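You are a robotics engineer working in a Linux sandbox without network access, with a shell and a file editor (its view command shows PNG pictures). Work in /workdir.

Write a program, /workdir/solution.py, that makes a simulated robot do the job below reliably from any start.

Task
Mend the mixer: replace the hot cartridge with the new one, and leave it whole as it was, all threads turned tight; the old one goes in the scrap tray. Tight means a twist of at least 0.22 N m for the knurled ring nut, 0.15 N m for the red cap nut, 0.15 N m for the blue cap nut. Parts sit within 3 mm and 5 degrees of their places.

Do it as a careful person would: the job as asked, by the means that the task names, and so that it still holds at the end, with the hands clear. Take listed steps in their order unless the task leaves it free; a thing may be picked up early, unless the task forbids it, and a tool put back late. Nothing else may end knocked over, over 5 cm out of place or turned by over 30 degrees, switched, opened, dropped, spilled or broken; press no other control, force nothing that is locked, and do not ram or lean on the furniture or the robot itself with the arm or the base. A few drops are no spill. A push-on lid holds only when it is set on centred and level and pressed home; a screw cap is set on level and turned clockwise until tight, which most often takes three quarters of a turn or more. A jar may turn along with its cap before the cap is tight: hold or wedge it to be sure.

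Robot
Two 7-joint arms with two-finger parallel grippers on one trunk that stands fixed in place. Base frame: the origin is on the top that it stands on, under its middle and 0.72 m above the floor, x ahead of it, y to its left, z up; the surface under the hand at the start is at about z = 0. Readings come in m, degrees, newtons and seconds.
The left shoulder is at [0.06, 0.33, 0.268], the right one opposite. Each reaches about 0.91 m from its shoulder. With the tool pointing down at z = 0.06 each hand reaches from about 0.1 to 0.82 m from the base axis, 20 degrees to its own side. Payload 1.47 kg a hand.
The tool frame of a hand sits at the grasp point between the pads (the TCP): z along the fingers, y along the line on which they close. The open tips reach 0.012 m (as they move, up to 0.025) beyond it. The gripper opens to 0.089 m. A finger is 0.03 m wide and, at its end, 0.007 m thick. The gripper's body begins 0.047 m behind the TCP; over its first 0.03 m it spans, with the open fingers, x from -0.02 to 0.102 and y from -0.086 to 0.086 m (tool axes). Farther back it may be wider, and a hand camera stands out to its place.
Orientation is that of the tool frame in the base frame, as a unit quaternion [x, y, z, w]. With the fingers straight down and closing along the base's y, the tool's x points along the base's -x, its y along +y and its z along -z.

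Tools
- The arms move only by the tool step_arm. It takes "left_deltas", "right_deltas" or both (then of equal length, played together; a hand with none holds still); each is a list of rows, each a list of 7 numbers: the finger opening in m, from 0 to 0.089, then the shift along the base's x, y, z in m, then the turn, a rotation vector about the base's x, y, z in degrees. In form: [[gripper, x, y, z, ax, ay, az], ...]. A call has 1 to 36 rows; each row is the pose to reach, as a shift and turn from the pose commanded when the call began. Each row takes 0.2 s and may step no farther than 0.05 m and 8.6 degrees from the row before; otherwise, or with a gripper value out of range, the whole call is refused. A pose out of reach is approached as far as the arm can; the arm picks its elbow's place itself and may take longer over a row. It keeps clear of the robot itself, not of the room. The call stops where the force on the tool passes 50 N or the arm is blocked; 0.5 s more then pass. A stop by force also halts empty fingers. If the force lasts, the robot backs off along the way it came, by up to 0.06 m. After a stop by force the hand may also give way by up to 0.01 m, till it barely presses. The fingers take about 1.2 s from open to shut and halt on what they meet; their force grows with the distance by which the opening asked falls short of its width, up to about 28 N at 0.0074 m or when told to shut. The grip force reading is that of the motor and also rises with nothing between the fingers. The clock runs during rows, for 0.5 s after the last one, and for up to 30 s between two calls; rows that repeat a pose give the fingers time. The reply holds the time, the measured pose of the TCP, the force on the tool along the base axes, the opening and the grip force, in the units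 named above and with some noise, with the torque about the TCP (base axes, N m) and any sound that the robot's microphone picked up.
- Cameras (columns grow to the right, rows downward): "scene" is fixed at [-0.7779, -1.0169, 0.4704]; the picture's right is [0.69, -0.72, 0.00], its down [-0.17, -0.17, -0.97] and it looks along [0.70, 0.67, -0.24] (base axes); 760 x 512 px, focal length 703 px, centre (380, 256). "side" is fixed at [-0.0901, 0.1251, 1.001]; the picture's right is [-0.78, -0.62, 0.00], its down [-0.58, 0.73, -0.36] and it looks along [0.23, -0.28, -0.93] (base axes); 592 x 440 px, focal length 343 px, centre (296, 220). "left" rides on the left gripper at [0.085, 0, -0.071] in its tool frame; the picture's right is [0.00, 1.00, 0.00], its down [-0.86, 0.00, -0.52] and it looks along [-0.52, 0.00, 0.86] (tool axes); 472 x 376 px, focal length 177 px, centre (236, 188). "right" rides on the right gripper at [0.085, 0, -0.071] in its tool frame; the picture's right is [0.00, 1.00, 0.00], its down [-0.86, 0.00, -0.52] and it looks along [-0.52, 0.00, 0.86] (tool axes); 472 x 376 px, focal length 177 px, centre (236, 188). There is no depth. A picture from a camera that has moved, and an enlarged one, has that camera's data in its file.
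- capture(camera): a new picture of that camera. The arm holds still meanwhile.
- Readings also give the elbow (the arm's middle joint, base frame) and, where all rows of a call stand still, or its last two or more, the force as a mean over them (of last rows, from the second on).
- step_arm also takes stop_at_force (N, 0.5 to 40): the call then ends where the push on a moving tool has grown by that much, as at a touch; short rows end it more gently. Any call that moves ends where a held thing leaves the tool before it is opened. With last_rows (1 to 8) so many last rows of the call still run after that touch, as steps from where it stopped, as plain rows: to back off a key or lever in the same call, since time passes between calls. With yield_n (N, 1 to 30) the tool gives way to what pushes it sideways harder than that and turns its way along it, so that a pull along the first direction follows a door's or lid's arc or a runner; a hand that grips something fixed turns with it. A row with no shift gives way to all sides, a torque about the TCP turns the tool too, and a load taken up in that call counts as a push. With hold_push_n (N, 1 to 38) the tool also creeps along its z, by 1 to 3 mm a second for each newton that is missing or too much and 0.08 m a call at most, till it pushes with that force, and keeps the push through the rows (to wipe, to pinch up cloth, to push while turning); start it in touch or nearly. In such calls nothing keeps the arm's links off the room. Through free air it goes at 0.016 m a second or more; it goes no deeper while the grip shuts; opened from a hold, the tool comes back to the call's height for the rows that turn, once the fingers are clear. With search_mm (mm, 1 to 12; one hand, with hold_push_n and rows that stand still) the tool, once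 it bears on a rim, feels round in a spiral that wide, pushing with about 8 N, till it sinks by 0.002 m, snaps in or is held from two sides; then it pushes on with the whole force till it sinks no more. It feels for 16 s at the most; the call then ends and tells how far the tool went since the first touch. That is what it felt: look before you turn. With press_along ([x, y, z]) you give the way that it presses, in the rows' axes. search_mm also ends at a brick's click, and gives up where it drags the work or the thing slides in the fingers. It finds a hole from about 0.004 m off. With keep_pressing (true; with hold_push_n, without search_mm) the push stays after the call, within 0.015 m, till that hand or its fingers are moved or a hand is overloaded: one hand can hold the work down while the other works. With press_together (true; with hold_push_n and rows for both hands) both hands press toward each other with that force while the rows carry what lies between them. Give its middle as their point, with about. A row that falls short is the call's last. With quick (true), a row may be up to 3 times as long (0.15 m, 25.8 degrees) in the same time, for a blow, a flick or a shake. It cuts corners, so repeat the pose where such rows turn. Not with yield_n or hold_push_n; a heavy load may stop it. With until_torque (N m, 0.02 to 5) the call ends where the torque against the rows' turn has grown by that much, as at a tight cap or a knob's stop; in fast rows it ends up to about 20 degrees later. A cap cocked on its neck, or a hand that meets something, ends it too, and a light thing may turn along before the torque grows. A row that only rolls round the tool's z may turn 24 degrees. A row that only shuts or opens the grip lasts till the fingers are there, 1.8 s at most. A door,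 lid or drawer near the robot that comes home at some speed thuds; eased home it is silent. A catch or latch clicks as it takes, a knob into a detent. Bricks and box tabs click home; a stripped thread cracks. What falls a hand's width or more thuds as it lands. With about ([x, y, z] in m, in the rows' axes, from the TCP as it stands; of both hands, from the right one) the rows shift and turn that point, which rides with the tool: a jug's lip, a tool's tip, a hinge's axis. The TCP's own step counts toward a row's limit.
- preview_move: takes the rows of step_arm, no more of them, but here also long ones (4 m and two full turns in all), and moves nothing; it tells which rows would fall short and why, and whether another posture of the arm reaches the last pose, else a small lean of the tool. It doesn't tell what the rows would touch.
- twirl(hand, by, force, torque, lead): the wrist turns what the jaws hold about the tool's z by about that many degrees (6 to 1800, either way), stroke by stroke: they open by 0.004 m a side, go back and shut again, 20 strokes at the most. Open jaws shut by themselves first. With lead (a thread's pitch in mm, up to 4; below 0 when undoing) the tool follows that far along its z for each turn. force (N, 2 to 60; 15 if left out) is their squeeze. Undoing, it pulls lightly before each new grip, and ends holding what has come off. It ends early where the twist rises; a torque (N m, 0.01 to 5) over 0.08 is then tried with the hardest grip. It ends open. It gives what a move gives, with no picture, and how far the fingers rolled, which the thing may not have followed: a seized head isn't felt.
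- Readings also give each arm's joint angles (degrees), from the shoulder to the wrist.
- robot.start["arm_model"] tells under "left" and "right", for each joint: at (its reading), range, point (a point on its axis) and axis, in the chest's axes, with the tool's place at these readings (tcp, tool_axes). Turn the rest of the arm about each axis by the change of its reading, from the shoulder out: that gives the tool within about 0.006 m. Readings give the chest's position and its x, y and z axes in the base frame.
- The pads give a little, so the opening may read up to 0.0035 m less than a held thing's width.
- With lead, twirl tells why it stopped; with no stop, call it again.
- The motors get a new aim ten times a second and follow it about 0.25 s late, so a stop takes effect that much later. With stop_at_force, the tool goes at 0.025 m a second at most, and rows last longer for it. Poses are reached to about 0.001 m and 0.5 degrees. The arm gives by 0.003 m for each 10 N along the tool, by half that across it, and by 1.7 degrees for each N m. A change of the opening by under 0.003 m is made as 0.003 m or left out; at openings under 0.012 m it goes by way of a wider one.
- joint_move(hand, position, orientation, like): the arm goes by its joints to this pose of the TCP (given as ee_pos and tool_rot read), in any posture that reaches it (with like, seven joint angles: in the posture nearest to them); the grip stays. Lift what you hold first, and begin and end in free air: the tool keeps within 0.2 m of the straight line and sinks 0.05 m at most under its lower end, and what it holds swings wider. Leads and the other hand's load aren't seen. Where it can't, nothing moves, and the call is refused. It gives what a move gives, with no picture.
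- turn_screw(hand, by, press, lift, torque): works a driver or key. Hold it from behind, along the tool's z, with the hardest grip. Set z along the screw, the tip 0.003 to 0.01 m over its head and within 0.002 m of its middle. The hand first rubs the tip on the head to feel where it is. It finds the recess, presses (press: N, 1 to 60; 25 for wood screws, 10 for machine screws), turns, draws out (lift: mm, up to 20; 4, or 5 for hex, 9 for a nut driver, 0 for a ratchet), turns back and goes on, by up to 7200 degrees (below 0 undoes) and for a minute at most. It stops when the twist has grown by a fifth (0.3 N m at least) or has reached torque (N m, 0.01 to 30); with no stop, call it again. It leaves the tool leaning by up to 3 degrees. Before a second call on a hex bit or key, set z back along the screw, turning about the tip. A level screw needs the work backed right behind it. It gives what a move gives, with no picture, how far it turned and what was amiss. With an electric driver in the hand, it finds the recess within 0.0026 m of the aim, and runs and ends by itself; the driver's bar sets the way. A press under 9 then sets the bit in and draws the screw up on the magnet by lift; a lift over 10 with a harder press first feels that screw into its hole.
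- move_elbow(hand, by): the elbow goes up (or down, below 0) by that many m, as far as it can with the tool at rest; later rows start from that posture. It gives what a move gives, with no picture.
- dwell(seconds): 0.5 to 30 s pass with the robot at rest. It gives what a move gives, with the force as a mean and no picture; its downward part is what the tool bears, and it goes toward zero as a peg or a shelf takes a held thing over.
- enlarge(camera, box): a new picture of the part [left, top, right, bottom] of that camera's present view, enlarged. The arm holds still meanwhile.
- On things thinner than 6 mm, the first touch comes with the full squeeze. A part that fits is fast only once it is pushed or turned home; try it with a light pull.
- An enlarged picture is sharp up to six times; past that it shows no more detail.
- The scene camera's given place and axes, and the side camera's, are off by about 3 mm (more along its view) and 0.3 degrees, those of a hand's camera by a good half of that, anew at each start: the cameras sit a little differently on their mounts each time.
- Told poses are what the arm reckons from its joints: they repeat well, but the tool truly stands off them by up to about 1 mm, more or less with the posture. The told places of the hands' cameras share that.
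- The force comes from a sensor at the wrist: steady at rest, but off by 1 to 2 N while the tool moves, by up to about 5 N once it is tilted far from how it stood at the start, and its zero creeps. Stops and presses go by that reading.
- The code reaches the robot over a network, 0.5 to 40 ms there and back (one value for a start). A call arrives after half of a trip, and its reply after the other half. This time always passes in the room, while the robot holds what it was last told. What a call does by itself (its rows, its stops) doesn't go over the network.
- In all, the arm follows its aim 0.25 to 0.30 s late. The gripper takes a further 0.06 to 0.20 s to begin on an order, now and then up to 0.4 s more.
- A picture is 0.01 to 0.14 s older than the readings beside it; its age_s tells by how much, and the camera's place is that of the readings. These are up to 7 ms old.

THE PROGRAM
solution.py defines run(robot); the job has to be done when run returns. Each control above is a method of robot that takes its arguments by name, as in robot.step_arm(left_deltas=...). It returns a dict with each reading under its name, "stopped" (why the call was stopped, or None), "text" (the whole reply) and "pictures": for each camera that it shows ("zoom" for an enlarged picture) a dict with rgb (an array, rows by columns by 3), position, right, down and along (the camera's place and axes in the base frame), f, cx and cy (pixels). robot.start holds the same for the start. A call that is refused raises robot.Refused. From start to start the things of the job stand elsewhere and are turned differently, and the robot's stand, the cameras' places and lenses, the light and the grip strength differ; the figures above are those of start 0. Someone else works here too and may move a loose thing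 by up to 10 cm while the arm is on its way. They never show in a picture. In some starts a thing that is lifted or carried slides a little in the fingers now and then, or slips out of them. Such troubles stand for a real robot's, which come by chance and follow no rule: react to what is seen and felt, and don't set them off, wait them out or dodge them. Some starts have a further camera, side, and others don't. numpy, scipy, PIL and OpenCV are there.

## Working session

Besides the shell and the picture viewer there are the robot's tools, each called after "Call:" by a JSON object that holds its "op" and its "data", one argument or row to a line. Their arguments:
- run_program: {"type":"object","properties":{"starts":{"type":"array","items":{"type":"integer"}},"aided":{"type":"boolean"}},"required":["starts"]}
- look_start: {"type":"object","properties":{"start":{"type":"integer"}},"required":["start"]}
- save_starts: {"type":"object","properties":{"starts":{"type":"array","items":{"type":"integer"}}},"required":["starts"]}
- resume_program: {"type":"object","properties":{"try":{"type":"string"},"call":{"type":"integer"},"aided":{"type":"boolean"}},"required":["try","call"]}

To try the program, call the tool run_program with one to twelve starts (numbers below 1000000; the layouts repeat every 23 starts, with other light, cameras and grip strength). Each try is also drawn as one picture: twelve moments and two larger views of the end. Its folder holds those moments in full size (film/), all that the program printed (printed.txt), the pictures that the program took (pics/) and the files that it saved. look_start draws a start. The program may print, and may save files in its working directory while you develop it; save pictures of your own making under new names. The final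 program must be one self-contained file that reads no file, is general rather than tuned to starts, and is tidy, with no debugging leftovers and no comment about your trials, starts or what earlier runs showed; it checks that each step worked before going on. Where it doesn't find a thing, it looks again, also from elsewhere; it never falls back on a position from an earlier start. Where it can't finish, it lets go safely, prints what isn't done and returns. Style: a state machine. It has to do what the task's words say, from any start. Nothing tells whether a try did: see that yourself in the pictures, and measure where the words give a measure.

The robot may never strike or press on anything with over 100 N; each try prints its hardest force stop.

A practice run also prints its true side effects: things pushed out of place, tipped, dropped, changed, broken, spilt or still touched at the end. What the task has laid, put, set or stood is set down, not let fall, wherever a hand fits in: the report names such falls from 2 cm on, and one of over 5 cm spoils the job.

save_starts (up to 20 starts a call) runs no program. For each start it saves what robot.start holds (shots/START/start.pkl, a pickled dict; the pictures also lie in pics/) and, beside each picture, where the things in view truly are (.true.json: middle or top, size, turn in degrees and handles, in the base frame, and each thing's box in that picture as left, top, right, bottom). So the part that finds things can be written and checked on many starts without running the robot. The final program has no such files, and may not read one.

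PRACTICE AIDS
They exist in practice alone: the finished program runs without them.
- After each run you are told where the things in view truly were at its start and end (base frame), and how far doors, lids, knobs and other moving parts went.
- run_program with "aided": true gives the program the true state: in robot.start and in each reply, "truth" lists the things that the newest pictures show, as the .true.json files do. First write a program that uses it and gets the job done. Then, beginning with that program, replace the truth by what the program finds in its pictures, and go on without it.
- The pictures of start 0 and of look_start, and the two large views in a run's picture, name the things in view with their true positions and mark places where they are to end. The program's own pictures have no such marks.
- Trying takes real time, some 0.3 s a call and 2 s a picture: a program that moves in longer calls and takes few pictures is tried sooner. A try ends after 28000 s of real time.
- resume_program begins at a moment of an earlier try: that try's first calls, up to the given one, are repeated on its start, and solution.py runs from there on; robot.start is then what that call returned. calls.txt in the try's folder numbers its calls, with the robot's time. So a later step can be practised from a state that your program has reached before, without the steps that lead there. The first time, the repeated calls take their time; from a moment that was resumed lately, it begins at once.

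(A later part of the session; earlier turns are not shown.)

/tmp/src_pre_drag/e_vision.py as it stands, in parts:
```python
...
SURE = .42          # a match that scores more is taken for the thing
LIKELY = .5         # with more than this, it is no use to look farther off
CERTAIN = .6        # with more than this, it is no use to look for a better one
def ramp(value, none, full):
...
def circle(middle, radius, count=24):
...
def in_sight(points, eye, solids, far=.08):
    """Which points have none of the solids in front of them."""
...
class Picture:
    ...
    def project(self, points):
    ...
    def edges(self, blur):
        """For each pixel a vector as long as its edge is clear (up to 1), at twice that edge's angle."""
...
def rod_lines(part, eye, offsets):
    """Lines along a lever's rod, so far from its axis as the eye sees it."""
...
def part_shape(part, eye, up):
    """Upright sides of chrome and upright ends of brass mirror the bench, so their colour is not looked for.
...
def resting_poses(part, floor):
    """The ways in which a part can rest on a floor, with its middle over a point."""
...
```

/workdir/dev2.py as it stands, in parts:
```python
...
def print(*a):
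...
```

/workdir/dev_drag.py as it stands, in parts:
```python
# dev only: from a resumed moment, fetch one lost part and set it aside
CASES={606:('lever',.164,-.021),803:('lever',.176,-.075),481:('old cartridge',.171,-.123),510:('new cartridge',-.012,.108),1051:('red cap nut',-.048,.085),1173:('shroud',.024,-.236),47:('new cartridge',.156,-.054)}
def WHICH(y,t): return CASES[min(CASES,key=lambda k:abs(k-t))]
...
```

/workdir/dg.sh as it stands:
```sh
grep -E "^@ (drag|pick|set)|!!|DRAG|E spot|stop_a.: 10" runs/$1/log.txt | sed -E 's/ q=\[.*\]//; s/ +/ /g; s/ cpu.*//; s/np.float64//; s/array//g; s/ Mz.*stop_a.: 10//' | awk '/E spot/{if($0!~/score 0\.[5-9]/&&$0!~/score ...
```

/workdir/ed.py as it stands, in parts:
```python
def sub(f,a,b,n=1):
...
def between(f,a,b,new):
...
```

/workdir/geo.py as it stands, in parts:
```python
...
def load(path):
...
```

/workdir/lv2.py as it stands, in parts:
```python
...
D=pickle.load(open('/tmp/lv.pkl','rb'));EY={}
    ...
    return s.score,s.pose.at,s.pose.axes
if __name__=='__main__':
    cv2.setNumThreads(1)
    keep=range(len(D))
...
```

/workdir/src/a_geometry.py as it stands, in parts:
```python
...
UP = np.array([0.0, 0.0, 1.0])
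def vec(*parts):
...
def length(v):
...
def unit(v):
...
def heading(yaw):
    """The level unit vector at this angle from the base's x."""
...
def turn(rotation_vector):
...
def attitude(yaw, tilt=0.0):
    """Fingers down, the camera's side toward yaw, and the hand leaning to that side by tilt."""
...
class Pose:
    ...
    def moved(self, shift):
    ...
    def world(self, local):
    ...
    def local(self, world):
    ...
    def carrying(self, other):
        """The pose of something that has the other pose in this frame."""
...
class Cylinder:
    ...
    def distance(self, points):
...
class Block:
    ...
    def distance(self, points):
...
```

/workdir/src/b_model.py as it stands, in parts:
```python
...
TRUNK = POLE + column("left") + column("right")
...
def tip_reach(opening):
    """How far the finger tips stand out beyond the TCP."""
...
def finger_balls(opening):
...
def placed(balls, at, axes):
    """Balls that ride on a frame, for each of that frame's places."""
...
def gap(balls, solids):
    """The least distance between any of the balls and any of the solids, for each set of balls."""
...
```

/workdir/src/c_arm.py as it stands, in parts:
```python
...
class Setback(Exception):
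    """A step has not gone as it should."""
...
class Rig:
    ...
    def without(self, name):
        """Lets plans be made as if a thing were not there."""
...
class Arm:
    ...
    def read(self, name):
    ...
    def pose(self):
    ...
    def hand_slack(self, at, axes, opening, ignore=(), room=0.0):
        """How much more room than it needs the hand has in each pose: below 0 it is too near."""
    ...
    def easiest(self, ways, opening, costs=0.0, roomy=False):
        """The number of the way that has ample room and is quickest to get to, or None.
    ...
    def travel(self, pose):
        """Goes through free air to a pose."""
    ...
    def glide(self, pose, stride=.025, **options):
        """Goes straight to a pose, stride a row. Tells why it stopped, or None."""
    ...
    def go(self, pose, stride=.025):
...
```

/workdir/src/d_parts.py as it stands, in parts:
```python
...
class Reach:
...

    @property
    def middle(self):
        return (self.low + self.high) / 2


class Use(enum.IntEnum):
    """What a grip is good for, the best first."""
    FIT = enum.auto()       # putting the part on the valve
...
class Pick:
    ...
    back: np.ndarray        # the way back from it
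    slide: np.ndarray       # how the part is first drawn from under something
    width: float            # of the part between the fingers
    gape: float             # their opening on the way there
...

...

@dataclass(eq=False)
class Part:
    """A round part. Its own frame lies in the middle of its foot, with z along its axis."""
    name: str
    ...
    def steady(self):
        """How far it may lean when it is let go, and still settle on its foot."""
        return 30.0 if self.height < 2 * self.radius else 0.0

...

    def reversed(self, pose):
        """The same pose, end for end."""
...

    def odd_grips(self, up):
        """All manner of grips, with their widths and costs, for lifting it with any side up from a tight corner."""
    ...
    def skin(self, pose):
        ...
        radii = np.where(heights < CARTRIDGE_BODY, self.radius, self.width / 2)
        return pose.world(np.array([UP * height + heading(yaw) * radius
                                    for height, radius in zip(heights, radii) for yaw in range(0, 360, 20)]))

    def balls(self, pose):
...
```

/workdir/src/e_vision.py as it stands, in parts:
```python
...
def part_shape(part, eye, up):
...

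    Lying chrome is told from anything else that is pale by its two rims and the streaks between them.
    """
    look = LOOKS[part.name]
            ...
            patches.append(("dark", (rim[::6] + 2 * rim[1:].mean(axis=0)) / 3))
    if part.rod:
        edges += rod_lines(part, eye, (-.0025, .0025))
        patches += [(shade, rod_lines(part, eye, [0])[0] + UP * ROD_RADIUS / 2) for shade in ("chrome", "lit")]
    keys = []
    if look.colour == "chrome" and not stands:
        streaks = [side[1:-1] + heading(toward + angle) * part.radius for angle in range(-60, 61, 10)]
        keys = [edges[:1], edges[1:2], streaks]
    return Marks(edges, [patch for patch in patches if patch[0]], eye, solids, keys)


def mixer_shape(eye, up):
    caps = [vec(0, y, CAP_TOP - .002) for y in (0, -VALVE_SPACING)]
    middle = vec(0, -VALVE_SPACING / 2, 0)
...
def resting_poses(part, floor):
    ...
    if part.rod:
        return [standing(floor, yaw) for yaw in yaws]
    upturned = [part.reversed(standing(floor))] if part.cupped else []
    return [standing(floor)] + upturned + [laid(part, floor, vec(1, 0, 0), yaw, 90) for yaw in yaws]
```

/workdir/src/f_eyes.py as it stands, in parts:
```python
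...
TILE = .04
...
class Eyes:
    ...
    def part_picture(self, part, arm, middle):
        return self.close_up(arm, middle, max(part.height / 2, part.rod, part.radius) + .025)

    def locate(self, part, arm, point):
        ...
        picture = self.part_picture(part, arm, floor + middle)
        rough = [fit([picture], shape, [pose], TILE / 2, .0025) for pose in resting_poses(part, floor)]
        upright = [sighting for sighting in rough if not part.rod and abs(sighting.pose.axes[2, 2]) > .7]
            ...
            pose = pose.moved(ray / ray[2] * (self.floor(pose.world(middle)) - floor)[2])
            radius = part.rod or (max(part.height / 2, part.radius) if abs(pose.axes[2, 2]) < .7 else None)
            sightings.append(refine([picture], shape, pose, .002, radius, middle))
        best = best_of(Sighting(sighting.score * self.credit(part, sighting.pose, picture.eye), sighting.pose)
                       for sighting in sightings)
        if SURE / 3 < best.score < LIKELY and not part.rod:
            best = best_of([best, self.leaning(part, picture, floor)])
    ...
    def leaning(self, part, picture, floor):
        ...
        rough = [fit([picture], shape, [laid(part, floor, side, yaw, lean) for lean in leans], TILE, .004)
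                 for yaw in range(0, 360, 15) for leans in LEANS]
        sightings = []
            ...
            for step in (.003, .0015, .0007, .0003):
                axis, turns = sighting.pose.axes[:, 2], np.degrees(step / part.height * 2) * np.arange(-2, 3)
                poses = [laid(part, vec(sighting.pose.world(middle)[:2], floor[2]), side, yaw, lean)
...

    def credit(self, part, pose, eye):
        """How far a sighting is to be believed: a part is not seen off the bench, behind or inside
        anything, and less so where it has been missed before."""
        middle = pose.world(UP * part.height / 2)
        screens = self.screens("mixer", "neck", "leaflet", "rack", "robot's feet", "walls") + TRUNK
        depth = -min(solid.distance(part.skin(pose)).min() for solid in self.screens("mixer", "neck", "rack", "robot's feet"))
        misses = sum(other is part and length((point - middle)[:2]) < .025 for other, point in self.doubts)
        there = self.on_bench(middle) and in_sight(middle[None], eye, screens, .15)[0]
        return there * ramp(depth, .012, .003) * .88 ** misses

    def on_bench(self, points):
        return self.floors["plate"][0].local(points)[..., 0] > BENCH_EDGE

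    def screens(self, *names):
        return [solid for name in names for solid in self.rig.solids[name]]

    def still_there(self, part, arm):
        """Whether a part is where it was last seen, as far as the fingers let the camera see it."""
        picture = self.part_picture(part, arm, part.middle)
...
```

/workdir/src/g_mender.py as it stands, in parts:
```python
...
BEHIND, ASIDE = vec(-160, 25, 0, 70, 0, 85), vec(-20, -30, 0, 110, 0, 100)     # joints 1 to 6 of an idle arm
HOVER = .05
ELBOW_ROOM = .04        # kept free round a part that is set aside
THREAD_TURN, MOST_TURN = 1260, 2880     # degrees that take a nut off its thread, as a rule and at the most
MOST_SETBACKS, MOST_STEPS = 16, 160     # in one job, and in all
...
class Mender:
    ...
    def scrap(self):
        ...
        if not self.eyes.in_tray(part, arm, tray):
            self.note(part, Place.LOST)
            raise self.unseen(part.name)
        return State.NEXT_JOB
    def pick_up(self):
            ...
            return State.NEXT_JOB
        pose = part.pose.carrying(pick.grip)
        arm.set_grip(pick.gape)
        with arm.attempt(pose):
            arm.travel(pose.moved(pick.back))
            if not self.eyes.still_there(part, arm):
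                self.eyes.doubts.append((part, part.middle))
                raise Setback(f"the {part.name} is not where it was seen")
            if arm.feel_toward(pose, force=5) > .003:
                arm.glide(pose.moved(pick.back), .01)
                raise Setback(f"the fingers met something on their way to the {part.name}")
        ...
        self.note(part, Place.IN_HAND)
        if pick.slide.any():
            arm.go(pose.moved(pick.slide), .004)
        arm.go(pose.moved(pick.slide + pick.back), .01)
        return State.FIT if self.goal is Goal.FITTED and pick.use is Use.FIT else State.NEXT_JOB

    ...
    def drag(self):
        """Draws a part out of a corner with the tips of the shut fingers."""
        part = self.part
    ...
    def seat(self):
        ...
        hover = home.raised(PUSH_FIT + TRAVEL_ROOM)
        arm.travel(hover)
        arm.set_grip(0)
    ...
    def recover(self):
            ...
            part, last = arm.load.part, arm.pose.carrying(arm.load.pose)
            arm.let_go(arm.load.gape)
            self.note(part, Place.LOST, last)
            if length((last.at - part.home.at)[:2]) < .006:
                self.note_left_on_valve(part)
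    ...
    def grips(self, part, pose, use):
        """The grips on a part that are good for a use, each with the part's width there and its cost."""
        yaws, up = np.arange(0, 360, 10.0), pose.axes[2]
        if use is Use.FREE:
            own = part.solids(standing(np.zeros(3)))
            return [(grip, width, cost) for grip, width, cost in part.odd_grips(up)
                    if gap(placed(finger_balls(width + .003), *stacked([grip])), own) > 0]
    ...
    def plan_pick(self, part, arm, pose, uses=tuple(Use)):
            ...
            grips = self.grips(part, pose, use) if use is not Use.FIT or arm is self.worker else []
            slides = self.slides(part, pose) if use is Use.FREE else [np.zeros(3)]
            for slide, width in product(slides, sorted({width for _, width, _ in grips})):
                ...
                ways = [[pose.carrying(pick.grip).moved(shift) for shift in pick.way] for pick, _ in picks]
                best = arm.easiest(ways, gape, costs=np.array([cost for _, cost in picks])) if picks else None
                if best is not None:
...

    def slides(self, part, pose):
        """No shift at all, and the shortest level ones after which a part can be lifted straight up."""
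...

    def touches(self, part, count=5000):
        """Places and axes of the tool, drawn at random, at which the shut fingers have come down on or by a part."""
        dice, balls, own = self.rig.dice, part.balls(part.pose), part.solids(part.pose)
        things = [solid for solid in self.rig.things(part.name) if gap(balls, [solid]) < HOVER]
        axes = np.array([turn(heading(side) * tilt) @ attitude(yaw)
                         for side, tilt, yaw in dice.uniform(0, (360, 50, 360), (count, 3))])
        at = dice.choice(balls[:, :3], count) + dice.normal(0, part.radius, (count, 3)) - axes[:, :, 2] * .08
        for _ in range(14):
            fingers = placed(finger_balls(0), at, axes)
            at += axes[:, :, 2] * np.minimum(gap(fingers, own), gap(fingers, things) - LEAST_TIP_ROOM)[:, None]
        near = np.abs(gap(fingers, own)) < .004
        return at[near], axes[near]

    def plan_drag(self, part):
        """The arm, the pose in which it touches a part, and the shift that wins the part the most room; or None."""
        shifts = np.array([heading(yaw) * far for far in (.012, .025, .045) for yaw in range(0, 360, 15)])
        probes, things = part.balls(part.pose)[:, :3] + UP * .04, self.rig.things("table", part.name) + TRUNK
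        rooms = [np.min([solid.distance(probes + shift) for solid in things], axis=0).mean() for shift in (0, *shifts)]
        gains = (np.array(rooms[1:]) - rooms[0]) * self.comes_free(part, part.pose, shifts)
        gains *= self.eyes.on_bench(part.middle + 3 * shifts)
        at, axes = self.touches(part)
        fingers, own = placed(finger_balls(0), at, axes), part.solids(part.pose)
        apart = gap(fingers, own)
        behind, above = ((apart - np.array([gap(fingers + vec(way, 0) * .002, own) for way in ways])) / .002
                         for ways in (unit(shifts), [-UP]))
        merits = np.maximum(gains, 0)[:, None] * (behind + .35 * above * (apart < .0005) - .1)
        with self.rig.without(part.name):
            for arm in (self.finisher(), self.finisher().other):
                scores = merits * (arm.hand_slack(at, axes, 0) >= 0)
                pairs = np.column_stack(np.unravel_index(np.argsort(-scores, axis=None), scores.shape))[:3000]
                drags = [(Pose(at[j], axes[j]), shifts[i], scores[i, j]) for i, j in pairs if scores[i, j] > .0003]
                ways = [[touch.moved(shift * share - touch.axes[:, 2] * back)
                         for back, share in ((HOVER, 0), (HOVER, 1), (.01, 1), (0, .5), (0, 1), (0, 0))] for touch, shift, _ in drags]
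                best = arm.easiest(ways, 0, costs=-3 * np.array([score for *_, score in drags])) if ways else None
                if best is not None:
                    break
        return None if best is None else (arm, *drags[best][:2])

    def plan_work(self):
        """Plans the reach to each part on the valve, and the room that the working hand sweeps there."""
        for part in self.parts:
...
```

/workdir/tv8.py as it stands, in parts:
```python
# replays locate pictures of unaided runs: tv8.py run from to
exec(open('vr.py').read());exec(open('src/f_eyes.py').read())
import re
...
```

View /tmp/m.png

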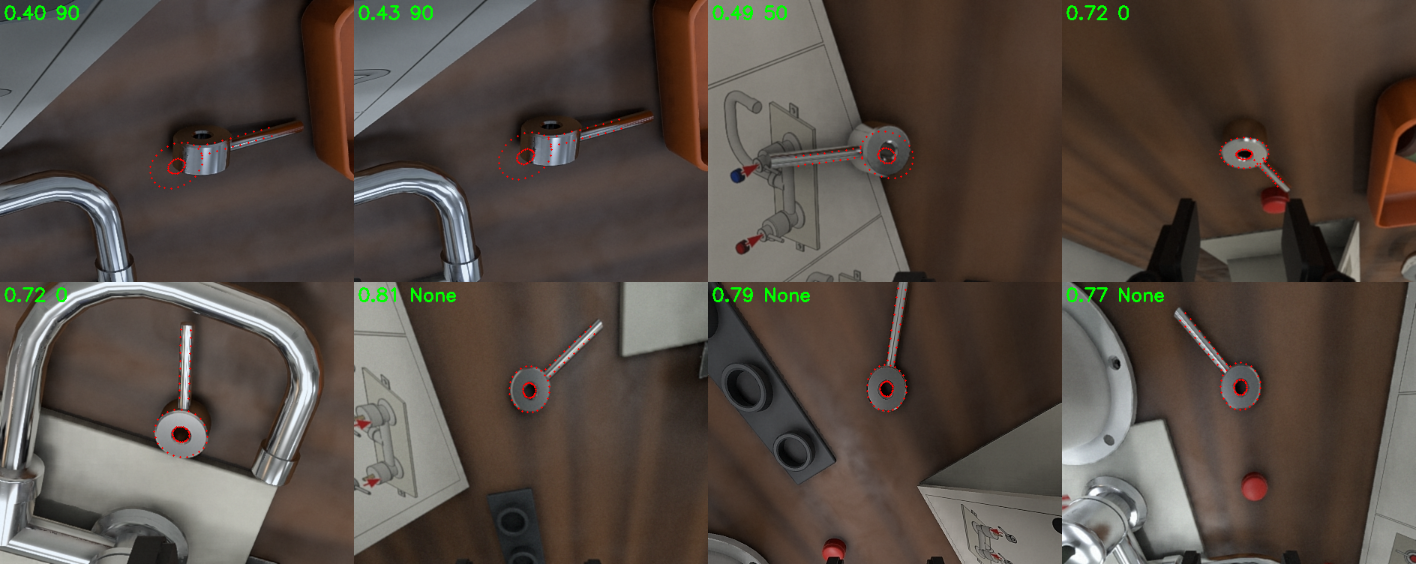

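```bash
cd /workdir && python - <<'E'
exec(open('ed.py').read());F='src/f_eyes.py'
sub(V,'''    if part.rod:
        edges += rod_lines(part, eye, (-.0025, .0025))
        patches += [(shade, rod_lines(part, eye, [0])[0] + UP * ROD_RADIUS / 2) for shade in ("chrome", "lit")]
    keys = []
    if look.colour == "chrome" and not stands:
        streaks = [side[1:-1] + heading(toward + angle) * part.radius for angle in range(-60, 61, 10)]
        keys = [edges[:1], edges[1:2], streaks]
''','''    keys = []
    if look.colour == "chrome" and not stands:
        streaks = [side[1:-1] + heading(toward + angle) * part.radius for angle in range(-60, 61, 10)]
        keys = [edges[:1], edges[1:2], streaks]
    if part.rod:
        keys = (keys or [[edge] for edge in edges]) + [rod_lines(part, eye, (-.0025, .0025))]
        edges += keys[-1]
        patches += [(shade, rod_lines(part, eye, [0])[0] + up * ROD_RADIUS / 2) for shade in ("chrome", "lit")]
''')
sub(V,'''    Lying chrome is told from anything else that is pale by its two rims and the streaks between them.
''','''    Lying chrome is told from anything else that is pale by its two rims and the streaks between them,
    and a lever by its hub, its hole and its rod.
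''')
sub(V,'''        return [standing(floor, yaw) for yaw in yaws]
''','''        return [standing(floor, yaw) for yaw in yaws] + [laid(part, floor, heading(100), yaw, 90) for yaw in yaws]
''')
sub(P,'''        return pose.world(np.array([UP * height + heading(yaw) * radius
                                    for height, radius in zip(heights, radii) for yaw in range(0, 360, 20)]))
''','''        points = [UP * height + heading(yaw) * radius for height, radius in zip(heights, radii) for yaw in range(0, 360, 20)]
        points += [vec(x, 0, ROD_HEIGHT - ROD_RADIUS) for x in np.arange(self.rod, self.radius, -.005)]
        return pose.world(np.array(points))
''')
sub(P,'''    @property
    def loose(self):''','''    @property
    def span(self):
        """How far it reaches from its middle."""
        return max(self.height / 2, self.radius, self.rod)

    @property
    def loose(self):''')
sub(P,'''    def reversed(self, pose):''','''    def on_rim(self, pose):
        """Whether it lies on its rim with its rod level, in which case no grip can stand it up."""
        return bool(self.rod) and abs(pose.axes[2, 1]) > .9

    def reversed(self, pose):''')
sub(F,"max(part.height / 2, part.rod, part.radius) + .025","part.span + .025")
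sub(F,'''            radius = part.rod or (max(part.height / 2, part.radius) if abs(pose.axes[2, 2]) < .7 else None)
''','''            radius = part.span if part.rod or abs(pose.axes[2, 2]) < .7 else None
''')
sub(F,"if SURE / 3 < best.score < LIKELY and not part.rod:","if SURE / 3 < best.score < LIKELY:")
sub(F,"for yaw in range(0, 360, 15) for leans in LEANS]","for yaw in range(0, 360, 15) for leans in (LEANS[:2] if part.rod else LEANS)]")
sub(F,"np.degrees(step / part.height * 2)","np.degrees(step / part.span)")
sub(M,'''        yaws, up = np.arange(0, 360, 10.0), pose.axes[2]
''','''        yaws, up = np.arange(0, 360, 10.0), pose.axes[2]
        if part.on_rim(pose):
            return []
''')
between(M,"    def touches(self, part","    def plan_work(self):",'''    def touches(self, part, count=5000):
        """Places and axes of the tool, drawn at random, at which the shut fingers have come down on or by a part.

        They stay near the top of a part that has to be toppled.
        """
        dice, balls, own = self.rig.dice, part.balls(part.pose), part.solids(part.pose)
        things = [solid for solid in self.rig.things(part.name) if gap(balls, [solid]) < HOVER]
        room = 1.5 * part.radius if part.on_rim(part.pose) else LEAST_TIP_ROOM
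        axes = np.array([turn(heading(side) * tilt) @ attitude(yaw)
                         for side, tilt, yaw in dice.uniform(0, (360, 50, 360), (count, 3))])
        at = dice.choice(balls[:, :3], count) + dice.normal(0, part.radius, (count, 3)) - axes[:, :, 2] * .08
        for _ in range(14):
            fingers = placed(finger_balls(0), at, axes)
            at += axes[:, :, 2] * np.minimum(gap(fingers, own), gap(fingers, things) - room)[:, None]
        near = np.abs(gap(fingers, own)) < .004
        return at[near], axes[near]

    def gains(self, part, shifts):
        """How much good it does to shift a part so: by the room won round it, or by toppling it."""
        if part.on_rim(part.pose):
            gains = np.where(np.abs(shifts @ part.pose.axes[:, 2]) > .024, .04 - length(shifts) / 2, 0)
        else:
            probes, things = part.balls(part.pose)[:, :3] + UP * .04, self.rig.things("table", part.name) + TRUNK
            rooms = [np.min([solid.distance(probes + shift) for solid in things], axis=0).mean() for shift in (0, *shifts)]
            gains = np.maximum(np.array(rooms[1:]) - rooms[0], 0)
        return gains * self.comes_free(part, part.pose, shifts) * self.eyes.on_bench(part.middle + 3 * shifts)

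    def plan_drag(self, part):
        """The arm, the pose in which it touches a part, and the shift that does the most good; or None.

        Fingers behind a part are surer to take it along than fingers on top of it.
        """
        shifts = np.array([heading(yaw) * far for far in (.012, .025, .045) for yaw in range(0, 360, 15)])
        at, axes = self.touches(part)
        fingers, own = placed(finger_balls(0), at, axes), part.solids(part.pose)
        apart = gap(fingers, own)
        behind, above = ((apart - np.array([gap(fingers + vec(way, 0) * .002, own) for way in ways])) / .002
                         for ways in (unit(shifts), [-UP]))
        merits = self.gains(part, shifts)[:, None] * (behind + .35 * above * (apart < .0005) - .1)
        for arm in (self.finisher(), self.finisher().other):
            with self.rig.without(part.name):
                scores = merits * (arm.hand_slack(at, axes, 0) >= 0)
                pairs = zip(*np.unravel_index(np.argsort(-scores, axis=None)[:3000], scores.shape))
                drags = [(Pose(at[j], axes[j]), shifts[i], scores[i, j]) for i, j in pairs if scores[i, j] > .0003]
                ways = [[touch.moved(shift * share - touch.axes[:, 2] * back) for back, share in DRAG_WAY]
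                        for touch, shift, _ in drags]
                best = arm.easiest(ways, 0, costs=-3 * np.array([score for *_, score in drags])) if ways else None
            if best is not None:
                return arm, *drags[best][:2]
        return None

''')
sub(M,"HOVER = .05\n","HOVER = .05\nDRAG_WAY = (HOVER, 0), (HOVER, 1), (.01, 1), (0, .5), (0, 1), (0, 0)     # how far back, and what share of the shift\n")
sub(M,'''            self.note(part, Place.LOST)
            raise Setback(f"neither hand gets at the {part.name}")''','''            self.eyes.doubts.append((part, part.middle))
            self.note(part, Place.LOST)
            raise Setback(f"neither hand gets at the {part.name}")''')
sub(M,'"""Draws a part out of a corner with the tips of the shut fingers."""','"""Draws a part out of a corner, or topples it, with the tips of the shut fingers."""')
E
python - <<'E'
import pickle,random
R=pickle.load(open('/tmp/lv_a.pkl','rb'));D=pickle.load(open('/tmp/lv.pkl','rb'));random.seed(0)
K={i:v for i,v in R.items() if (D[i][-1] and (D[i][-1]['tilt']!=90 or i%2)) or v[0]>.5 or (v[0]>.38 and random.random()<.2)}
pickle.dump(K,open('/tmp/lv_k.pkl','wb'));print(len(K))
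E
time python lv2.py /tmp/lv_b.pkl /tmp/lv_k.pkl
```

```text
222
('phantom', 'flat') 53 [0.79, 0.78, 0.78, 0.76, 0.76, 0.75, 0.75, 0.75, 0.75, 0.74, 0.72, 0.72, 0.72, 0.72, 0.49, 0.48, 0.48, 0.47, 0.46, 0.45]
('phantom', 'lean') 15 [0.48, 0.48, 0.47, 0.46, 0.46, 0.46, 0.45, 0.43, 0.43, 0.43, 0.42, 0.41, 0.37, 0.36, 0.34]
('phantom', 'side') 7 [0.59, 0.43, 0.42, 0.38, 0.38, 0.34, 0.33]
('true', 'flat', 'WRONG') 10 [0.45, 0.42, 0.39, 0.37, 0.36, 0.35, 0.32, 0.28, 0.0, 0.0]
('true', 'flat', 'ok') 70 [0.64, 0.65, 0.67, 0.68, 0.68, 0.7, 0.7, 0.7, 0.71, 0.72, 0.72, 0.73, 0.73, 0.74, 0.74, 0.74, 0.74, 0.75, 0.75, 0.75]
('true', 'lean', 'WRONG') 4 [0.51, 0.41, 0.4, 0.4]
('true', 'side', 'WRONG') 9 [0.57, 0.55, 0.49, 0.37, 0.33, 0.33, 0.33, 0.32, 0.31]
('true', 'side', 'ok') 12 [0.56, 0.57, 0.57, 0.57, 0.58, 0.58, 0.59, 0.59, 0.59, 0.6, 0.61, 0.65]
real	2m52.806s
user	5m28.672s
sys	0m1.116s
```

```bash
cd /workdir && cat > lv4.py <<'E'
exec(open('lv2.py').read().split("if __name__=='__main__':\n    cv2")[0])
R=pickle.load(open(sys.argv[1],'rb'));A=pickle.load(open('/tmp/lv_a.pkl','rb'));T=lambda i:D[i][-1] and D[i][-1]['tilt']
bad=lambda i:length(R[i][1]+R[i][2]@vec(.022,0,.009)-D[i][-1]['centre'])>.006
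I=[i for i in R if T(i) in(0,180) and bad(i) and A[i][0]>.6][:8:2]+sorted([i for i in R if T(i)==90 and bad(i)],key=lambda i:-R[i][0])[:1]+[i for i in R if T(i)==50][:1]+sorted([i for i in R if not D[i][-1] and R[i][0]<.7],key=lambda i:-R[i][0])[:4]
ims=[]
for i in I:
    p,P=picture(dict(file=D[i][2],grey=D[i][3],offset=D[i][4]));im=p['rgb'][...,::-1].copy();s,at,axes=R[i];pose=Pose(at,axes)
    for a,b in P.project(pose.world(part_shape(PARTS['lever'],pose.local(P.eye),axes[2]).outlines[0])): cv2.circle(im,(int(a[0]),int(a[1])),2,(0,0,255),-1)
    cv2.putText(im,f'{s:.2f} {T(i)} was {A[i][0]:.2f}',(5,25),0,.9,(0,255,0),2);ims.append(cv2.resize(im,(283,226)))
    if T(i) is not None: print(i,D[i][0],D[i][5].round(3),D[i][-1]['centre'],A[i][1].round(3),at.round(3),axes[2].round(2))
ims+=[ims[0]*0]*(10-len(ims));cv2.imwrite('/tmp/m.png',np.vstack([np.hstack(ims[:5]),np.hstack(ims[5:10])]))
E
python lv4.py /tmp/lv_b.pkl
```

```text
1 029_start48 [ 0.359 -0.176  0.009] [0.355, -0.179, 0.009] [ 0.362 -0.202  0.   ] [ 0.347 -0.194  0.014] [-0.17  0.98  0.  ]
63 032_start102 [ 0.337 -0.118  0.009] [0.345, -0.103, 0.009] [ 0.361 -0.119  0.   ] [ 0.355 -0.113  0.   ] [0. 0. 1.]
89 032_start93 [ 0.215 -0.1    0.009] [0.219, -0.107, 0.009] [ 0.241 -0.1    0.   ] [ 0.234 -0.104  0.   ] [0. 0. 1.]
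113 034_start129 [0.2   0.144 0.009] [0.182, 0.166, 0.009] [0.205 0.168 0.   ] [0.198 0.138 0.014] [-0.17  0.98  0.  ]
637 042_start52 [ 0.211 -0.089  0.009] [0.214, -0.06, 0.01] [ 0.198 -0.096  0.004] [ 0.196 -0.079  0.013] [0.64 0.   0.76]
143 041_start84 [ 0.305 -0.02   0.009] [0.322, -0.02, 0.031] [ 0.301 -0.015  0.   ] [ 0.3   -0.019  0.   ] [0. 0. 1.]
```

View /tmp/m.png

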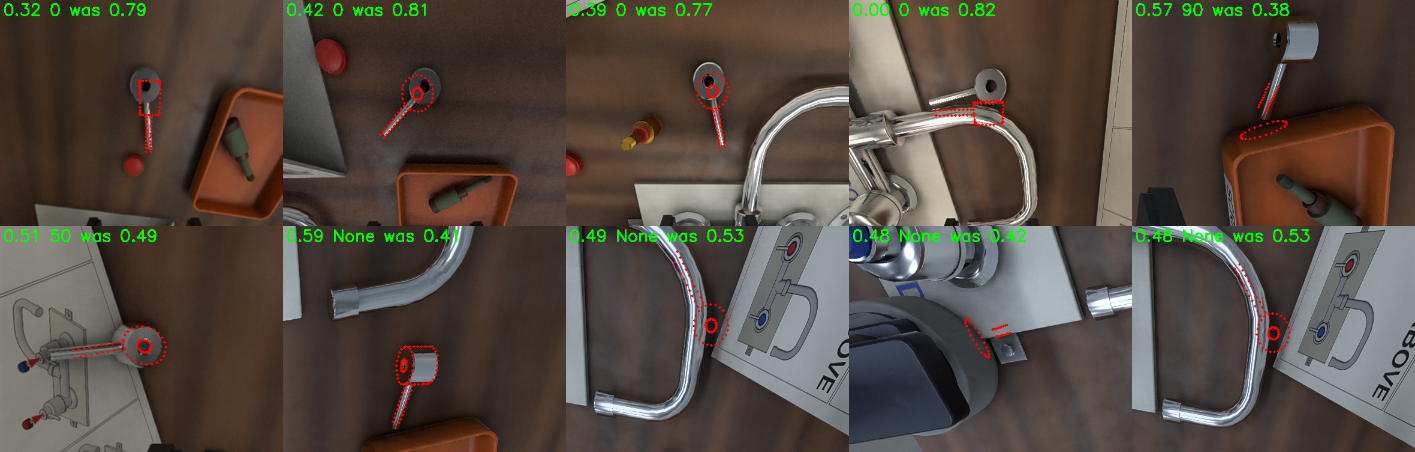

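```bash
cd /workdir && python - <<'E'
exec(open('ed.py').read());F='src/f_eyes.py'
sub(F,"rough = [fit([picture], shape, [pose], TILE / 2, .0025) for pose in resting_poses(part, floor)]","rough = [fit([picture], shape, [pose], max(TILE, part.rod) / 2, .0025) for pose in resting_poses(part, floor)]")
sub(F,"if SURE / 3 < best.score < LIKELY:","if SURE / 3 < best.score < (CERTAIN if part.rod else LIKELY):")
between(F,"    def credit(self","    def on_bench",'''    def credit(self, part, pose, eye):
        """How far a sighting is to be believed: a part is not seen off the bench, behind or inside
        anything, and less so where it has been missed before.

        A lever's rod looks like the spout, so it has to be in full view, and so has one face of its hub.
        """
        middle = pose.world(UP * part.height / 2)
        screens = self.screens("mixer", "neck", "leaflet", "rack", "robot's feet", "walls") + TRUNK
        depth = -min(solid.distance(part.skin(pose)).min() for solid in self.screens("mixer", "neck", "rack", "robot's feet"))
        misses = sum(other is part and length((point - middle)[:2]) < .025 for other, point in self.doubts)
        there = float(self.on_bench(middle) and in_sight(middle[None], eye, screens, .15)[0])
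        if part.rod:
            rod = pose.world(rod_lines(part, eye, [0])[0])
            there *= ramp(in_sight(rod, eye, self.screens("mixer")).mean(), -.7, .8)
            there *= part.on_rim(pose) or unit(eye - middle) @ pose.axes[:, 2] > .4
        return there * ramp(depth, .012, .003) * .88 ** misses

''')
E
time python lv2.py /tmp/lv_b.pkl /tmp/lv_k.pkl; python lv4.py /tmp/lv_b.pkl
```

```text
('phantom', 'flat') 30 [0.79, 0.79, 0.78, 0.78, 0.76, 0.76, 0.75, 0.75, 0.75, 0.75, 0.74, 0.72, 0.72, 0.72, 0.48, 0.45, 0.44, 0.43, 0.43, 0.42]
('phantom', 'lean') 9 [0.46, 0.45, 0.43, 0.43, 0.42, 0.41, 0.37, 0.37, 0.34]
('phantom', 'side') 8 [0.59, 0.43, 0.42, 0.38, 0.38, 0.34, 0.33, 0.33]
('true', 'flat', 'WRONG') 1 [0.0]
('true', 'flat', 'ok') 79 [0.64, 0.67, 0.68, 0.68, 0.7, 0.7, 0.7, 0.71, 0.72, 0.72, 0.73, 0.73, 0.73, 0.74, 0.74, 0.74, 0.74, 0.75, 0.75, 0.75]
('true', 'lean', 'WRONG') 4 [0.51, 0.41, 0.4, 0.4]
('true', 'side', 'WRONG') 8 [0.42, 0.37, 0.36, 0.33, 0.33, 0.33, 0.32, 0.31]
('true', 'side', 'ok') 13 [0.56, 0.57, 0.57, 0.57, 0.58, 0.58, 0.59, 0.59, 0.59, 0.6, 0.61, 0.65, 0.67]
637 042_start52 [ 0.211 -0.089  0.009] [0.214, -0.06, 0.01] [ 0.198 -0.096  0.004] [ 0.199 -0.081  0.011] [0.53 0.   0.85]
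143 041_start84 [ 0.305 -0.02   0.009] [0.322, -0.02, 0.031] [ 0.301 -0.015  0.   ] [ 0.3   -0.019  0.   ] [0. 0. 1.]
real	3m26.446s
user	6m29.441s
sys	0m1.083s
```

```bash
cd /workdir && cat > lv5.py <<'E'
exec(open('lv2.py').read().split("if __name__=='__main__':\n    cv2")[0])
part=PARTS['lever'];shape=partial(part_shape,part)
for i,o in enumerate(D):
    run,n,f,grey,off,c,t=o
    if not t or t['tilt']!=50: continue
    e=eyes_of(run);p,P=picture(dict(file=f,grey=grey,offset=off));out=[]
    for lean in (30,38,44,50,56):
        s=fit([P],shape,[laid(part,vec(.308,-.02,0),vec(1,0,0),y,lean) for y in range(160,215,3)],.008,.0008);out.append((lean,round(float(s.score),2),round(float(e.credit(part,s.pose,P.eye)),2)))
    s=e.leaning(part,P,e.floor(c));print(i,P.eye.round(2),c.round(3),out,round(s.score,2),s.pose and s.pose.axes[2].round(2))
E
python lv5.py
```

```text
143 [ 0.23 -0.17  0.3 ] [ 0.305 -0.02   0.009] [(30, 0.51, 1.0), (38, 0.5, 1.0), (44, 0.52, 1.0), (50, 0.37, 1.0), (56, 0.37, 1.0)] 0.48 [0.44 0.   0.9 ]
148 [ 0.38 -0.17  0.3 ] [ 0.316 -0.015  0.009] [(30, 0.37, 1.0), (38, 0.39, 1.0), (44, 0.42, 1.0), (50, 0.4, 1.0), (56, 0.39, 0.0)] 0.27 [0.57 0.   0.82]
149 [ 0.38 -0.17  0.3 ] [ 0.317 -0.036  0.009] [(30, 0.36, 1.0), (38, 0.4, 1.0), (44, 0.43, 1.0), (50, 0.41, 0.0), (56, 0.4, 0.0)] 0.25 [0.47 0.   0.88]
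166 [ 0.3  -0.02  0.21] [0.289 0.    0.009] [(30, 0.43, 1.0), (38, 0.4, 1.0), (44, 0.45, 1.0), (50, 0.38, 1.0), (56, 0.37, 1.0)] 0.37 [0.91 0.   0.42]
```

```bash
cd /workdir && python - <<'E'
exec(open('ed.py').read());F='src/f_eyes.py'
sub(F,"if SURE / 3 < best.score < (CERTAIN if part.rod else LIKELY):","if SURE / 3 < best.score < LIKELY and not part.rod:")
sub(F,"(LEANS[:2] if part.rod else LEANS)]","LEANS]")
sub(F,"            there *= part.on_rim(pose) or unit(eye - middle) @ pose.axes[:, 2] > .4\n","")
sub(F,"so it has to be in full view, and so has one face of its hub.","so it counts for less where that hides it.")
sub(P,'''        points = [UP * height + heading(yaw) * radius for height, radius in zip(heights, radii) for yaw in range(0, 360, 20)]
        points += [vec(x, 0, ROD_HEIGHT - ROD_RADIUS) for x in np.arange(self.rod, self.radius, -.005)]
        return pose.world(np.array(points))
''','''        return pose.world(np.array([UP * height + heading(yaw) * radius
                                    for height, radius in zip(heights, radii) for yaw in range(0, 360, 20)]))
''')
E
sed -i "s/803:('lever',.176,-.075)/803:('lever',.149,-.2)/" dev_drag.py; ./mk.sh eyes dev_drag.py
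```

```text
(no output)
```

Call:
{"op": "resume_program", "data": {
  "try": "030_start52",
  "call": 388,
  "aided": true
}}

```text
start 52: the program ran to its end; ended at 2195 s after 690 calls; force stops 0; side effects: none; picture: runs/044_start52/film.png
truly, at the start (base frame, m): new cartridge middle [0.119, 0.111, 0.047], turned 164.0 degrees; chrome shroud middle [0.065, 0.225, 0.062], turned -90.0 degrees; tap lever middle [0.043, 0.225, 0.089], turned -90.0 degrees; chrome shroud middle [0.065, 0.075, 0.062], turned -90.0 degrees; tap lever middle [0.043, 0.075, 0.089], turned -90.0 degrees; red cap nut middle [0.065, 0.225, 0.106], turned -90.0 degrees; blue cap nut middle [0.065, 0.075, 0.106], turned -90.0 degrees; scrap top [0.235, -0.15, 0.004], turned -90.0 degrees; leaflet middle [0.386, 0.257, 0.133], turned -102.0 degrees; scrap tray middle [0.235, -0.15, 0.015], turned -90.0 degrees
truly, at the end (base frame, m): new cartridge middle [0.065, 0.225, 0.069], turned 52.0 degrees; chrome shroud middle [0.065, 0.226, 0.062], turned -155.0 degrees; tap lever middle [0.204, -0.02, 0.01], turned -78.0 degrees; chrome shroud middle [0.065, 0.075, 0.062], turned -90.0 degrees; tap lever middle [0.043, 0.075, 0.089], turned -90.0 degrees; red cap nut middle [0.199, 0.302, 0.008], turned 56.0 degrees; blue cap nut middle [0.065, 0.075, 0.106], turned -90.0 degrees; hot cartridge middle [0.243, -0.167, 0.014], turned -135.0 degrees; scrap top [0.233, -0.163, 0.004], turned -84.0 degrees; leaflet middle [0.386, 0.257, 0.133], turned -102.0 degrees
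DRAG: neither hand gets at the lever
DRAG: neither hand gets at the lever
DRAG: neither hand gets at the lever
DRAG: neither hand gets at the lever
Not done: clear away the lever, which is lost from sight.
```

```bash
cd /workdir && grep -E "!!|DRAG|E spot lever.*score 0\.[5-9]|stop_a.: (10|4)" runs/044_start52/log.txt | sed -E 's/ q=\[.*\]//; s/ +/ /g; s/np.float64//; s/array//g; s/ Mz.*stop_a.://; s/TRUE.*tilt/tilt/' | cut -c1-150 | head -24
```

```text
 E spot lever [ 0.2259 -0.0378 0.014 ] x-100.0 z[-0.98 0.17 0. ] score 0.60 tilt 90 err [-0.8 2.4 0.2]
 DRAG ('right', ([ 0.2021, -0.0356, 0.0489]), ([ 0.1111, -0.4387, -0.8917]), (127.52478916618502), ([0.025, 0. , 0. ]))
 #27 step_14 r t=864.8 p=[0.202, -0.0338, 0.0498] F=[-0.7, 0.2, -0.5] 4} stopped in row 14 (right hand): the force on the tool changed by as much as w
 #28 step_2 r t=865.8 p=[0.2022, -0.0351, 0.0497] F=[-0.8, 0.3, -0.9] 4} stopped in row 2 (right hand): the force on the tool changed by as much as wa
 #29 step_1 r t=866.8 p=[0.2022, -0.0349, 0.0496] F=[-0.7, 0.4, -0.9] 4} stopped in row 1 (right hand): the force on the tool changed by as much as wa
 #30 step_7 r t=868.7 p=[0.2273, -0.0348, 0.0487] F=[-1.2, 0.2, -1.1] 10} 
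 E spot lever [ 0.2511 -0.0389 0.014 ] x-113.7 z[-0.92 0.4 0. ] score 0.65 tilt 90 err [-0.8 3.8 0.2]
 DRAG ('right', ([ 0.2575, -0.0441, 0.0512]), ([-0.6651, 0.1354, -0.7344]), (132.6464382688424), ([-0.0217, 0.0125, 0. ]))
 #38 step_14 r t=897.1 p=[0.2581, -0.0432, 0.0514] F=[-0.3, 0.4, -0.4] 4} stopped in row 14 (right hand): the force on the tool changed by as much as 
 #39 step_1 r t=898.1 p=[0.2578, -0.0435, 0.0511] F=[-0.5, 0.3, -0.6] 4} stopped in row 1 (right hand): the force on the tool changed by as much as wa
 #40 step_7 r t=900.1 p=[0.2362, -0.0308, 0.0516] F=[0.9, -0.4, 2.7] 10} 
 E spot lever [ 0.2262 -0.0281 0.014 ] x-103.7 z[-0.97 0.24 0. ] score 0.64 tilt 90 err [-2.7 2. 0.2]
 DRAG ('right', ([ 0.2368, -0.0383, 0.048 ]), ([-0.3286, 0.0991, -0.9392]), (121.14007639737432), ([-0.0241, 0.0065, 0. ]))
 #48 step_14 r t=927.3 p=[0.2364, -0.0377, 0.0486] F=[-0.7, -0.1, 0.1] 4} stopped in row 14 (right hand): the force on the tool changed by as much as 
 #49 step_1 r t=928.4 p=[0.2369, -0.0373, 0.0487] F=[-0.3, -0.2, 0.2] 4} stopped in row 1 (right hand): the force on the tool changed by as much as wa
 #50 step_7 r t=930.4 p=[0.2136, -0.0309, 0.0492] F=[1.4, -0.1, 3.8] 10} 
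 E spot lever [ 0.2044 -0.0215 0.014 ] x-99.3 z[-0.99 0.16 0. ] score 0.62 tilt 90 err [-1.9 1.5 0.2]
 DRAG ('right', ([ 0.2083, -0.0298, 0.0515]), ([-0.5301, 0.3884, -0.7537]), (22.26617376812488), ([-0.025, 0. , 0. ]))
 #58 step_14 r t=958.9 p=[0.2071, -0.0291, 0.0508] F=[-0.3, 0.6, -0.5] 4} stopped in row 14 (right hand): the force on the tool changed by as much as 
 #59 step_1 r t=960.0 p=[0.2075, -0.029, 0.0505] F=[0.0, 0.5, -0.4] 4} stopped in row 1 (right hand): the force on the tool changed by as much as was 
 #60 step_7 r t=962.0 p=[0.1839, -0.0289, 0.0509] F=[1.2, 0.5, 2.1] 10} 
 E spot lever [ 0.1811 -0.0223 0.014 ] x-98.3 z[-0.99 0.14 0. ] score 0.66 tilt 90 err [-0.9 2.5 0.2]
 DRAG ('right', ([ 0.1828, -0.039 , 0.0491]), ([-0.4214, 0.0446, -0.9058]), (24.108949609623973), ([-0.0241, 0.0065, 0. ]))
 #68 step_14 r t=991.6 p=[0.1829, -0.0392, 0.0495] F=[-0.6, 0.2, -0.6] 4} stopped in row 14 (right hand): the force on the tool changed by as much as 
```

```bash
cd /workdir && python - <<'E'
exec(open('ed.py').read());F='src/f_eyes.py'
sub(M,'''come down on or by a part.

        They stay near the top of a part that has to be toppled.
        """''','''come down on or by a part."""''')
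sub(M,'''        room = 1.5 * part.radius if part.on_rim(part.pose) else LEAST_TIP_ROOM
''','')
sub(M,"gap(fingers, things) - room)","gap(fingers, things) - LEAST_TIP_ROOM)")
between(M,"    def gains(self, part","    def plan_drag(",'''    def gains(self, part, shifts):
        """How much room is won round a part by each of the shifts."""
        probes, things = part.balls(part.pose)[:, :3] + UP * .04, self.rig.things("table", part.name) + TRUNK
        rooms = np.array([np.min([solid.distance(probes + shift) for solid in things], axis=0).mean()
                          for shift in (0, *shifts)])
        free = self.comes_free(part, part.pose, shifts) & self.eyes.on_bench(part.middle + 3 * shifts)
        return np.maximum(rooms[1:] - rooms[0], 0) * free

''')
sub(M,"the shift that does the most good; or None.","the shift that wins the most room; or None.")
sub(M,'"""Draws a part out of a corner, or topples it, with the tips of the shut fingers."""','"""Draws a part out of a corner with the tips of the shut fingers."""')
sub(M,'''        if part.on_rim(pose):
            return []
''','''        if part.rod and abs(up[1]) > .9:
            return [(grip, part.height, 0) for grip in part.face_grips(up) if use is Use.FREE]
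''')
between(P,"    def on_rim(self","    def reversed(","")
sub(P,'''    def odd_grips(self, up):''','''    def face_grips(self, up):
        """Grips on the upper half of its two faces, for a lever that lies on its rim."""
        at = UP * self.height / 2 + up * (.005 + tip_reach(self.height))
        return [Pose(at, np.column_stack([np.cross(up, across), across, -up])) for across in (UP, -UP)]

    def odd_grips(self, up):''')
sub(P,"return 30.0 if self.height < 2 * self.radius else 0.0","return 44.0 if self.rod else 30.0 if self.height < 2 * self.radius else 0.0")
sub(M,'''        arm.let_go(arm.load.gape)

    def park''','''        by_its_faces = arm.load.width == part.height
        arm.let_go(arm.load.gape)
        if by_its_faces:
            arm.glide(arm.aim.moved(arm.aim.axes[:, 2] * -.02), .004)

    def park''')
E
./mk.sh eyes dev_drag.py
```

```text
(no output)
```

Call:
{"op": "resume_program", "data": {
  "try": "030_start52",
  "call": 388,
  "aided": true
}}

```text
start 52: the program ran to its end; ended at 875 s after 43 calls; force stops 0; side effects: none; picture: runs/045_start52/film.png
truly, at the start (base frame, m): new cartridge middle [0.119, 0.111, 0.047], turned 164.0 degrees; chrome shroud middle [0.065, 0.225, 0.062], turned -90.0 degrees; tap lever middle [0.043, 0.225, 0.089], turned -90.0 degrees; chrome shroud middle [0.065, 0.075, 0.062], turned -90.0 degrees; tap lever middle [0.043, 0.075, 0.089], turned -90.0 degrees; red cap nut middle [0.065, 0.225, 0.106], turned -90.0 degrees; blue cap nut middle [0.065, 0.075, 0.106], turned -90.0 degrees; scrap top [0.235, -0.15, 0.004], turned -90.0 degrees; leaflet middle [0.386, 0.257, 0.133], turned -102.0 degrees; scrap tray middle [0.235, -0.15, 0.015], turned -90.0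 degrees
truly, at the end (base frame, m): new cartridge middle [0.065, 0.225, 0.069], turned 52.0 degrees; chrome shroud middle [0.065, 0.226, 0.062], turned -155.0 degrees; tap lever middle [0.339, -0.016, 0.009], turned -76.0 degrees; chrome shroud middle [0.065, 0.075, 0.062], turned -90.0 degrees; tap lever middle [0.043, 0.075, 0.089], turned -90.0 degrees; red cap nut middle [0.199, 0.302, 0.008], turned 56.0 degrees; blue cap nut middle [0.065, 0.075, 0.106], turned -90.0 degrees; hot cartridge middle [0.243, -0.167, 0.014], turned -135.0 degrees; scrap top [0.233, -0.163, 0.004], turned -84.0 degrees; scrap tray middle [0.233, -0.163, 0.015], turned -84.0 degrees
The mixer is mended.
```

```bash
cd /workdir && python - <<'E'
exec(open('ed.py').read());F='src/f_eyes.py'
sub(P,"    slide: np.ndarray       # how the part is first drawn from under something\n","")
between(P,'''
    @property
    def way(self):''','''

@dataclass(eq=False)''',"")
sub(M,'''        if pick.slide.any():
            arm.go(pose.moved(pick.slide), .004)
        arm.go(pose.moved(pick.slide + pick.back), .01)
''','''        arm.go(hover, .01)
''')
sub(M,'''        pose = part.pose.carrying(pick.grip)
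        arm.set_grip(pick.gape)
''','''        pose = part.pose.carrying(pick.grip)
        hover = pose.moved(pick.back)
        arm.set_grip(pick.gape)
''')
sub(M,"arm.travel(pose.moved(pick.back))","arm.travel(hover)")
sub(M,"arm.glide(pose.moved(pick.back), .01)","arm.glide(hover, .01)",0)
between(M,'''            slides = self.slides(part, pose) if''','''                best = arm.easiest(ways, gape, costs=np.array([cost for _, cost in picks]))''','''            for width in sorted({width for _, width, _ in grips}):
                gape = width + .008 if use is Use.FREE else part.gape
                picks = [(Pick(grip, back, width, gape, use), cost) for grip, held, cost in grips
                         if held == width for back in (UP * HOVER, pose.carrying(grip).axes[:, 2] * -HOVER)]
                picks = list(compress(picks, self.comes_free(part, pose, [pick.back for pick, _ in picks])))
                ways = [[pose.carrying(pick.grip).moved(pick.back * share) for share in (1, .5, 0)] for pick, _ in picks]
''')
between(M,"    def slides(self, part, pose):","    def touches(","")
E
sed -n '/^class Pick/,/^class Part/p' src/d_parts.py; ./mk.sh eyes dev_drag.py; timeout 560 python t19.py /tmp/bad.pkl 0 7 13 14 16 22 23 24 25 26 27 28 31 33 | cut -c1-150 > /tmp/a.txt 2>&1 & timeout 560 python t19.py /tmp/bad_real.pkl 3 5 6 8| cut -c1-150 ; wait; cat /tmp/a.txt
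```

```text
class Pick:
    """How a hand takes a part from the bench."""
    grip: Pose              # of the tool, in the part's frame
    back: np.ndarray        # the way back from it
    width: float            # of the part between the fingers
    gape: float             # their opening on the way there
    use: Use


@dataclass(eq=False)
class Part:
3 0 old cartridge real [ 0.171 -0.123  0.01 ] ['r -30/25 b0.7 t32', 'PICK'] 7
5 15 red cap nut real [-0.048  0.085  0.02 ] ['l -120/45 b0.1 t20', 'l -150/25 b0.7 t10', 'PICK'] 11
6 5 new cartridge real [-0.012  0.108  0.018] ['l 30/45 b-0.0 t33', 'PICK'] 4
8 6 new cartridge real [ 0.156 -0.054  0.01 ] ['r 150/45 b0.3 t16', 'r -150/45 b0.4 t12', 'PICK'] 13
4
0 2 red cap nut down [ 0.188 -0.04   0.008] ['PICK'] 1
7 2 new cartridge lie [ 0.15  -0.013  0.01 ] ['r 90/45 b0.5 t27', 'PICK'] 6
13 8 red cap nut lie [ 0.186 -0.086  0.012] ['PICK'] 0
14 8 lever up [0.089 0.198 0.009] ['PICK'] 1
16 8 new cartridge lie [ 0.152 -0.116  0.01 ] ['r -75/45 b0.0 t1', 'r -15/45 b0.8 t4', 'PICK'] 15
22 0 red cap nut down [ 0.07  -0.187  0.008] ['l -75/25 b0.1 t32', 'l -75/25 b0.7 t32', 'l -105/45 b0.5 t34', 'PICK'] 17
23 0 red cap nut down [ 0.175 -0.085  0.008] ['none'] 2
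24 0 red cap nut up [ 0.204 -0.341  0.012] ['l 135/45 b0.0 t37', 'PICK'] 7
25 0 red cap nut lie [ 0.081 -0.201  0.012] ['l -90/25 b0.7 t43', 'l -105/45 b0.3 t42', 'l -120/45 b0.3 t34', 'PICK'] 19
26 0 shroud up [0.036 0.037 0.026] ['l 30/45 b1.0 t35', 'PICK'] 11
27 0 ring nut down [ 0.071 -0.241  0.013] ['PICK'] 2
28 0 ring nut lie [-0.018 -0.264  0.019] ['r -135/45 b1.0 t42', 'PICK'] 13
31 13 red cap nut up [0.07  0.167 0.008] ['r 45/45 b0.1 t38', 'PICK'] 5
33 13 red cap nut up [ 0.164 -0.122  0.008] ['r 30/45 b0.6 t42', 'PICK'] 5
13
```

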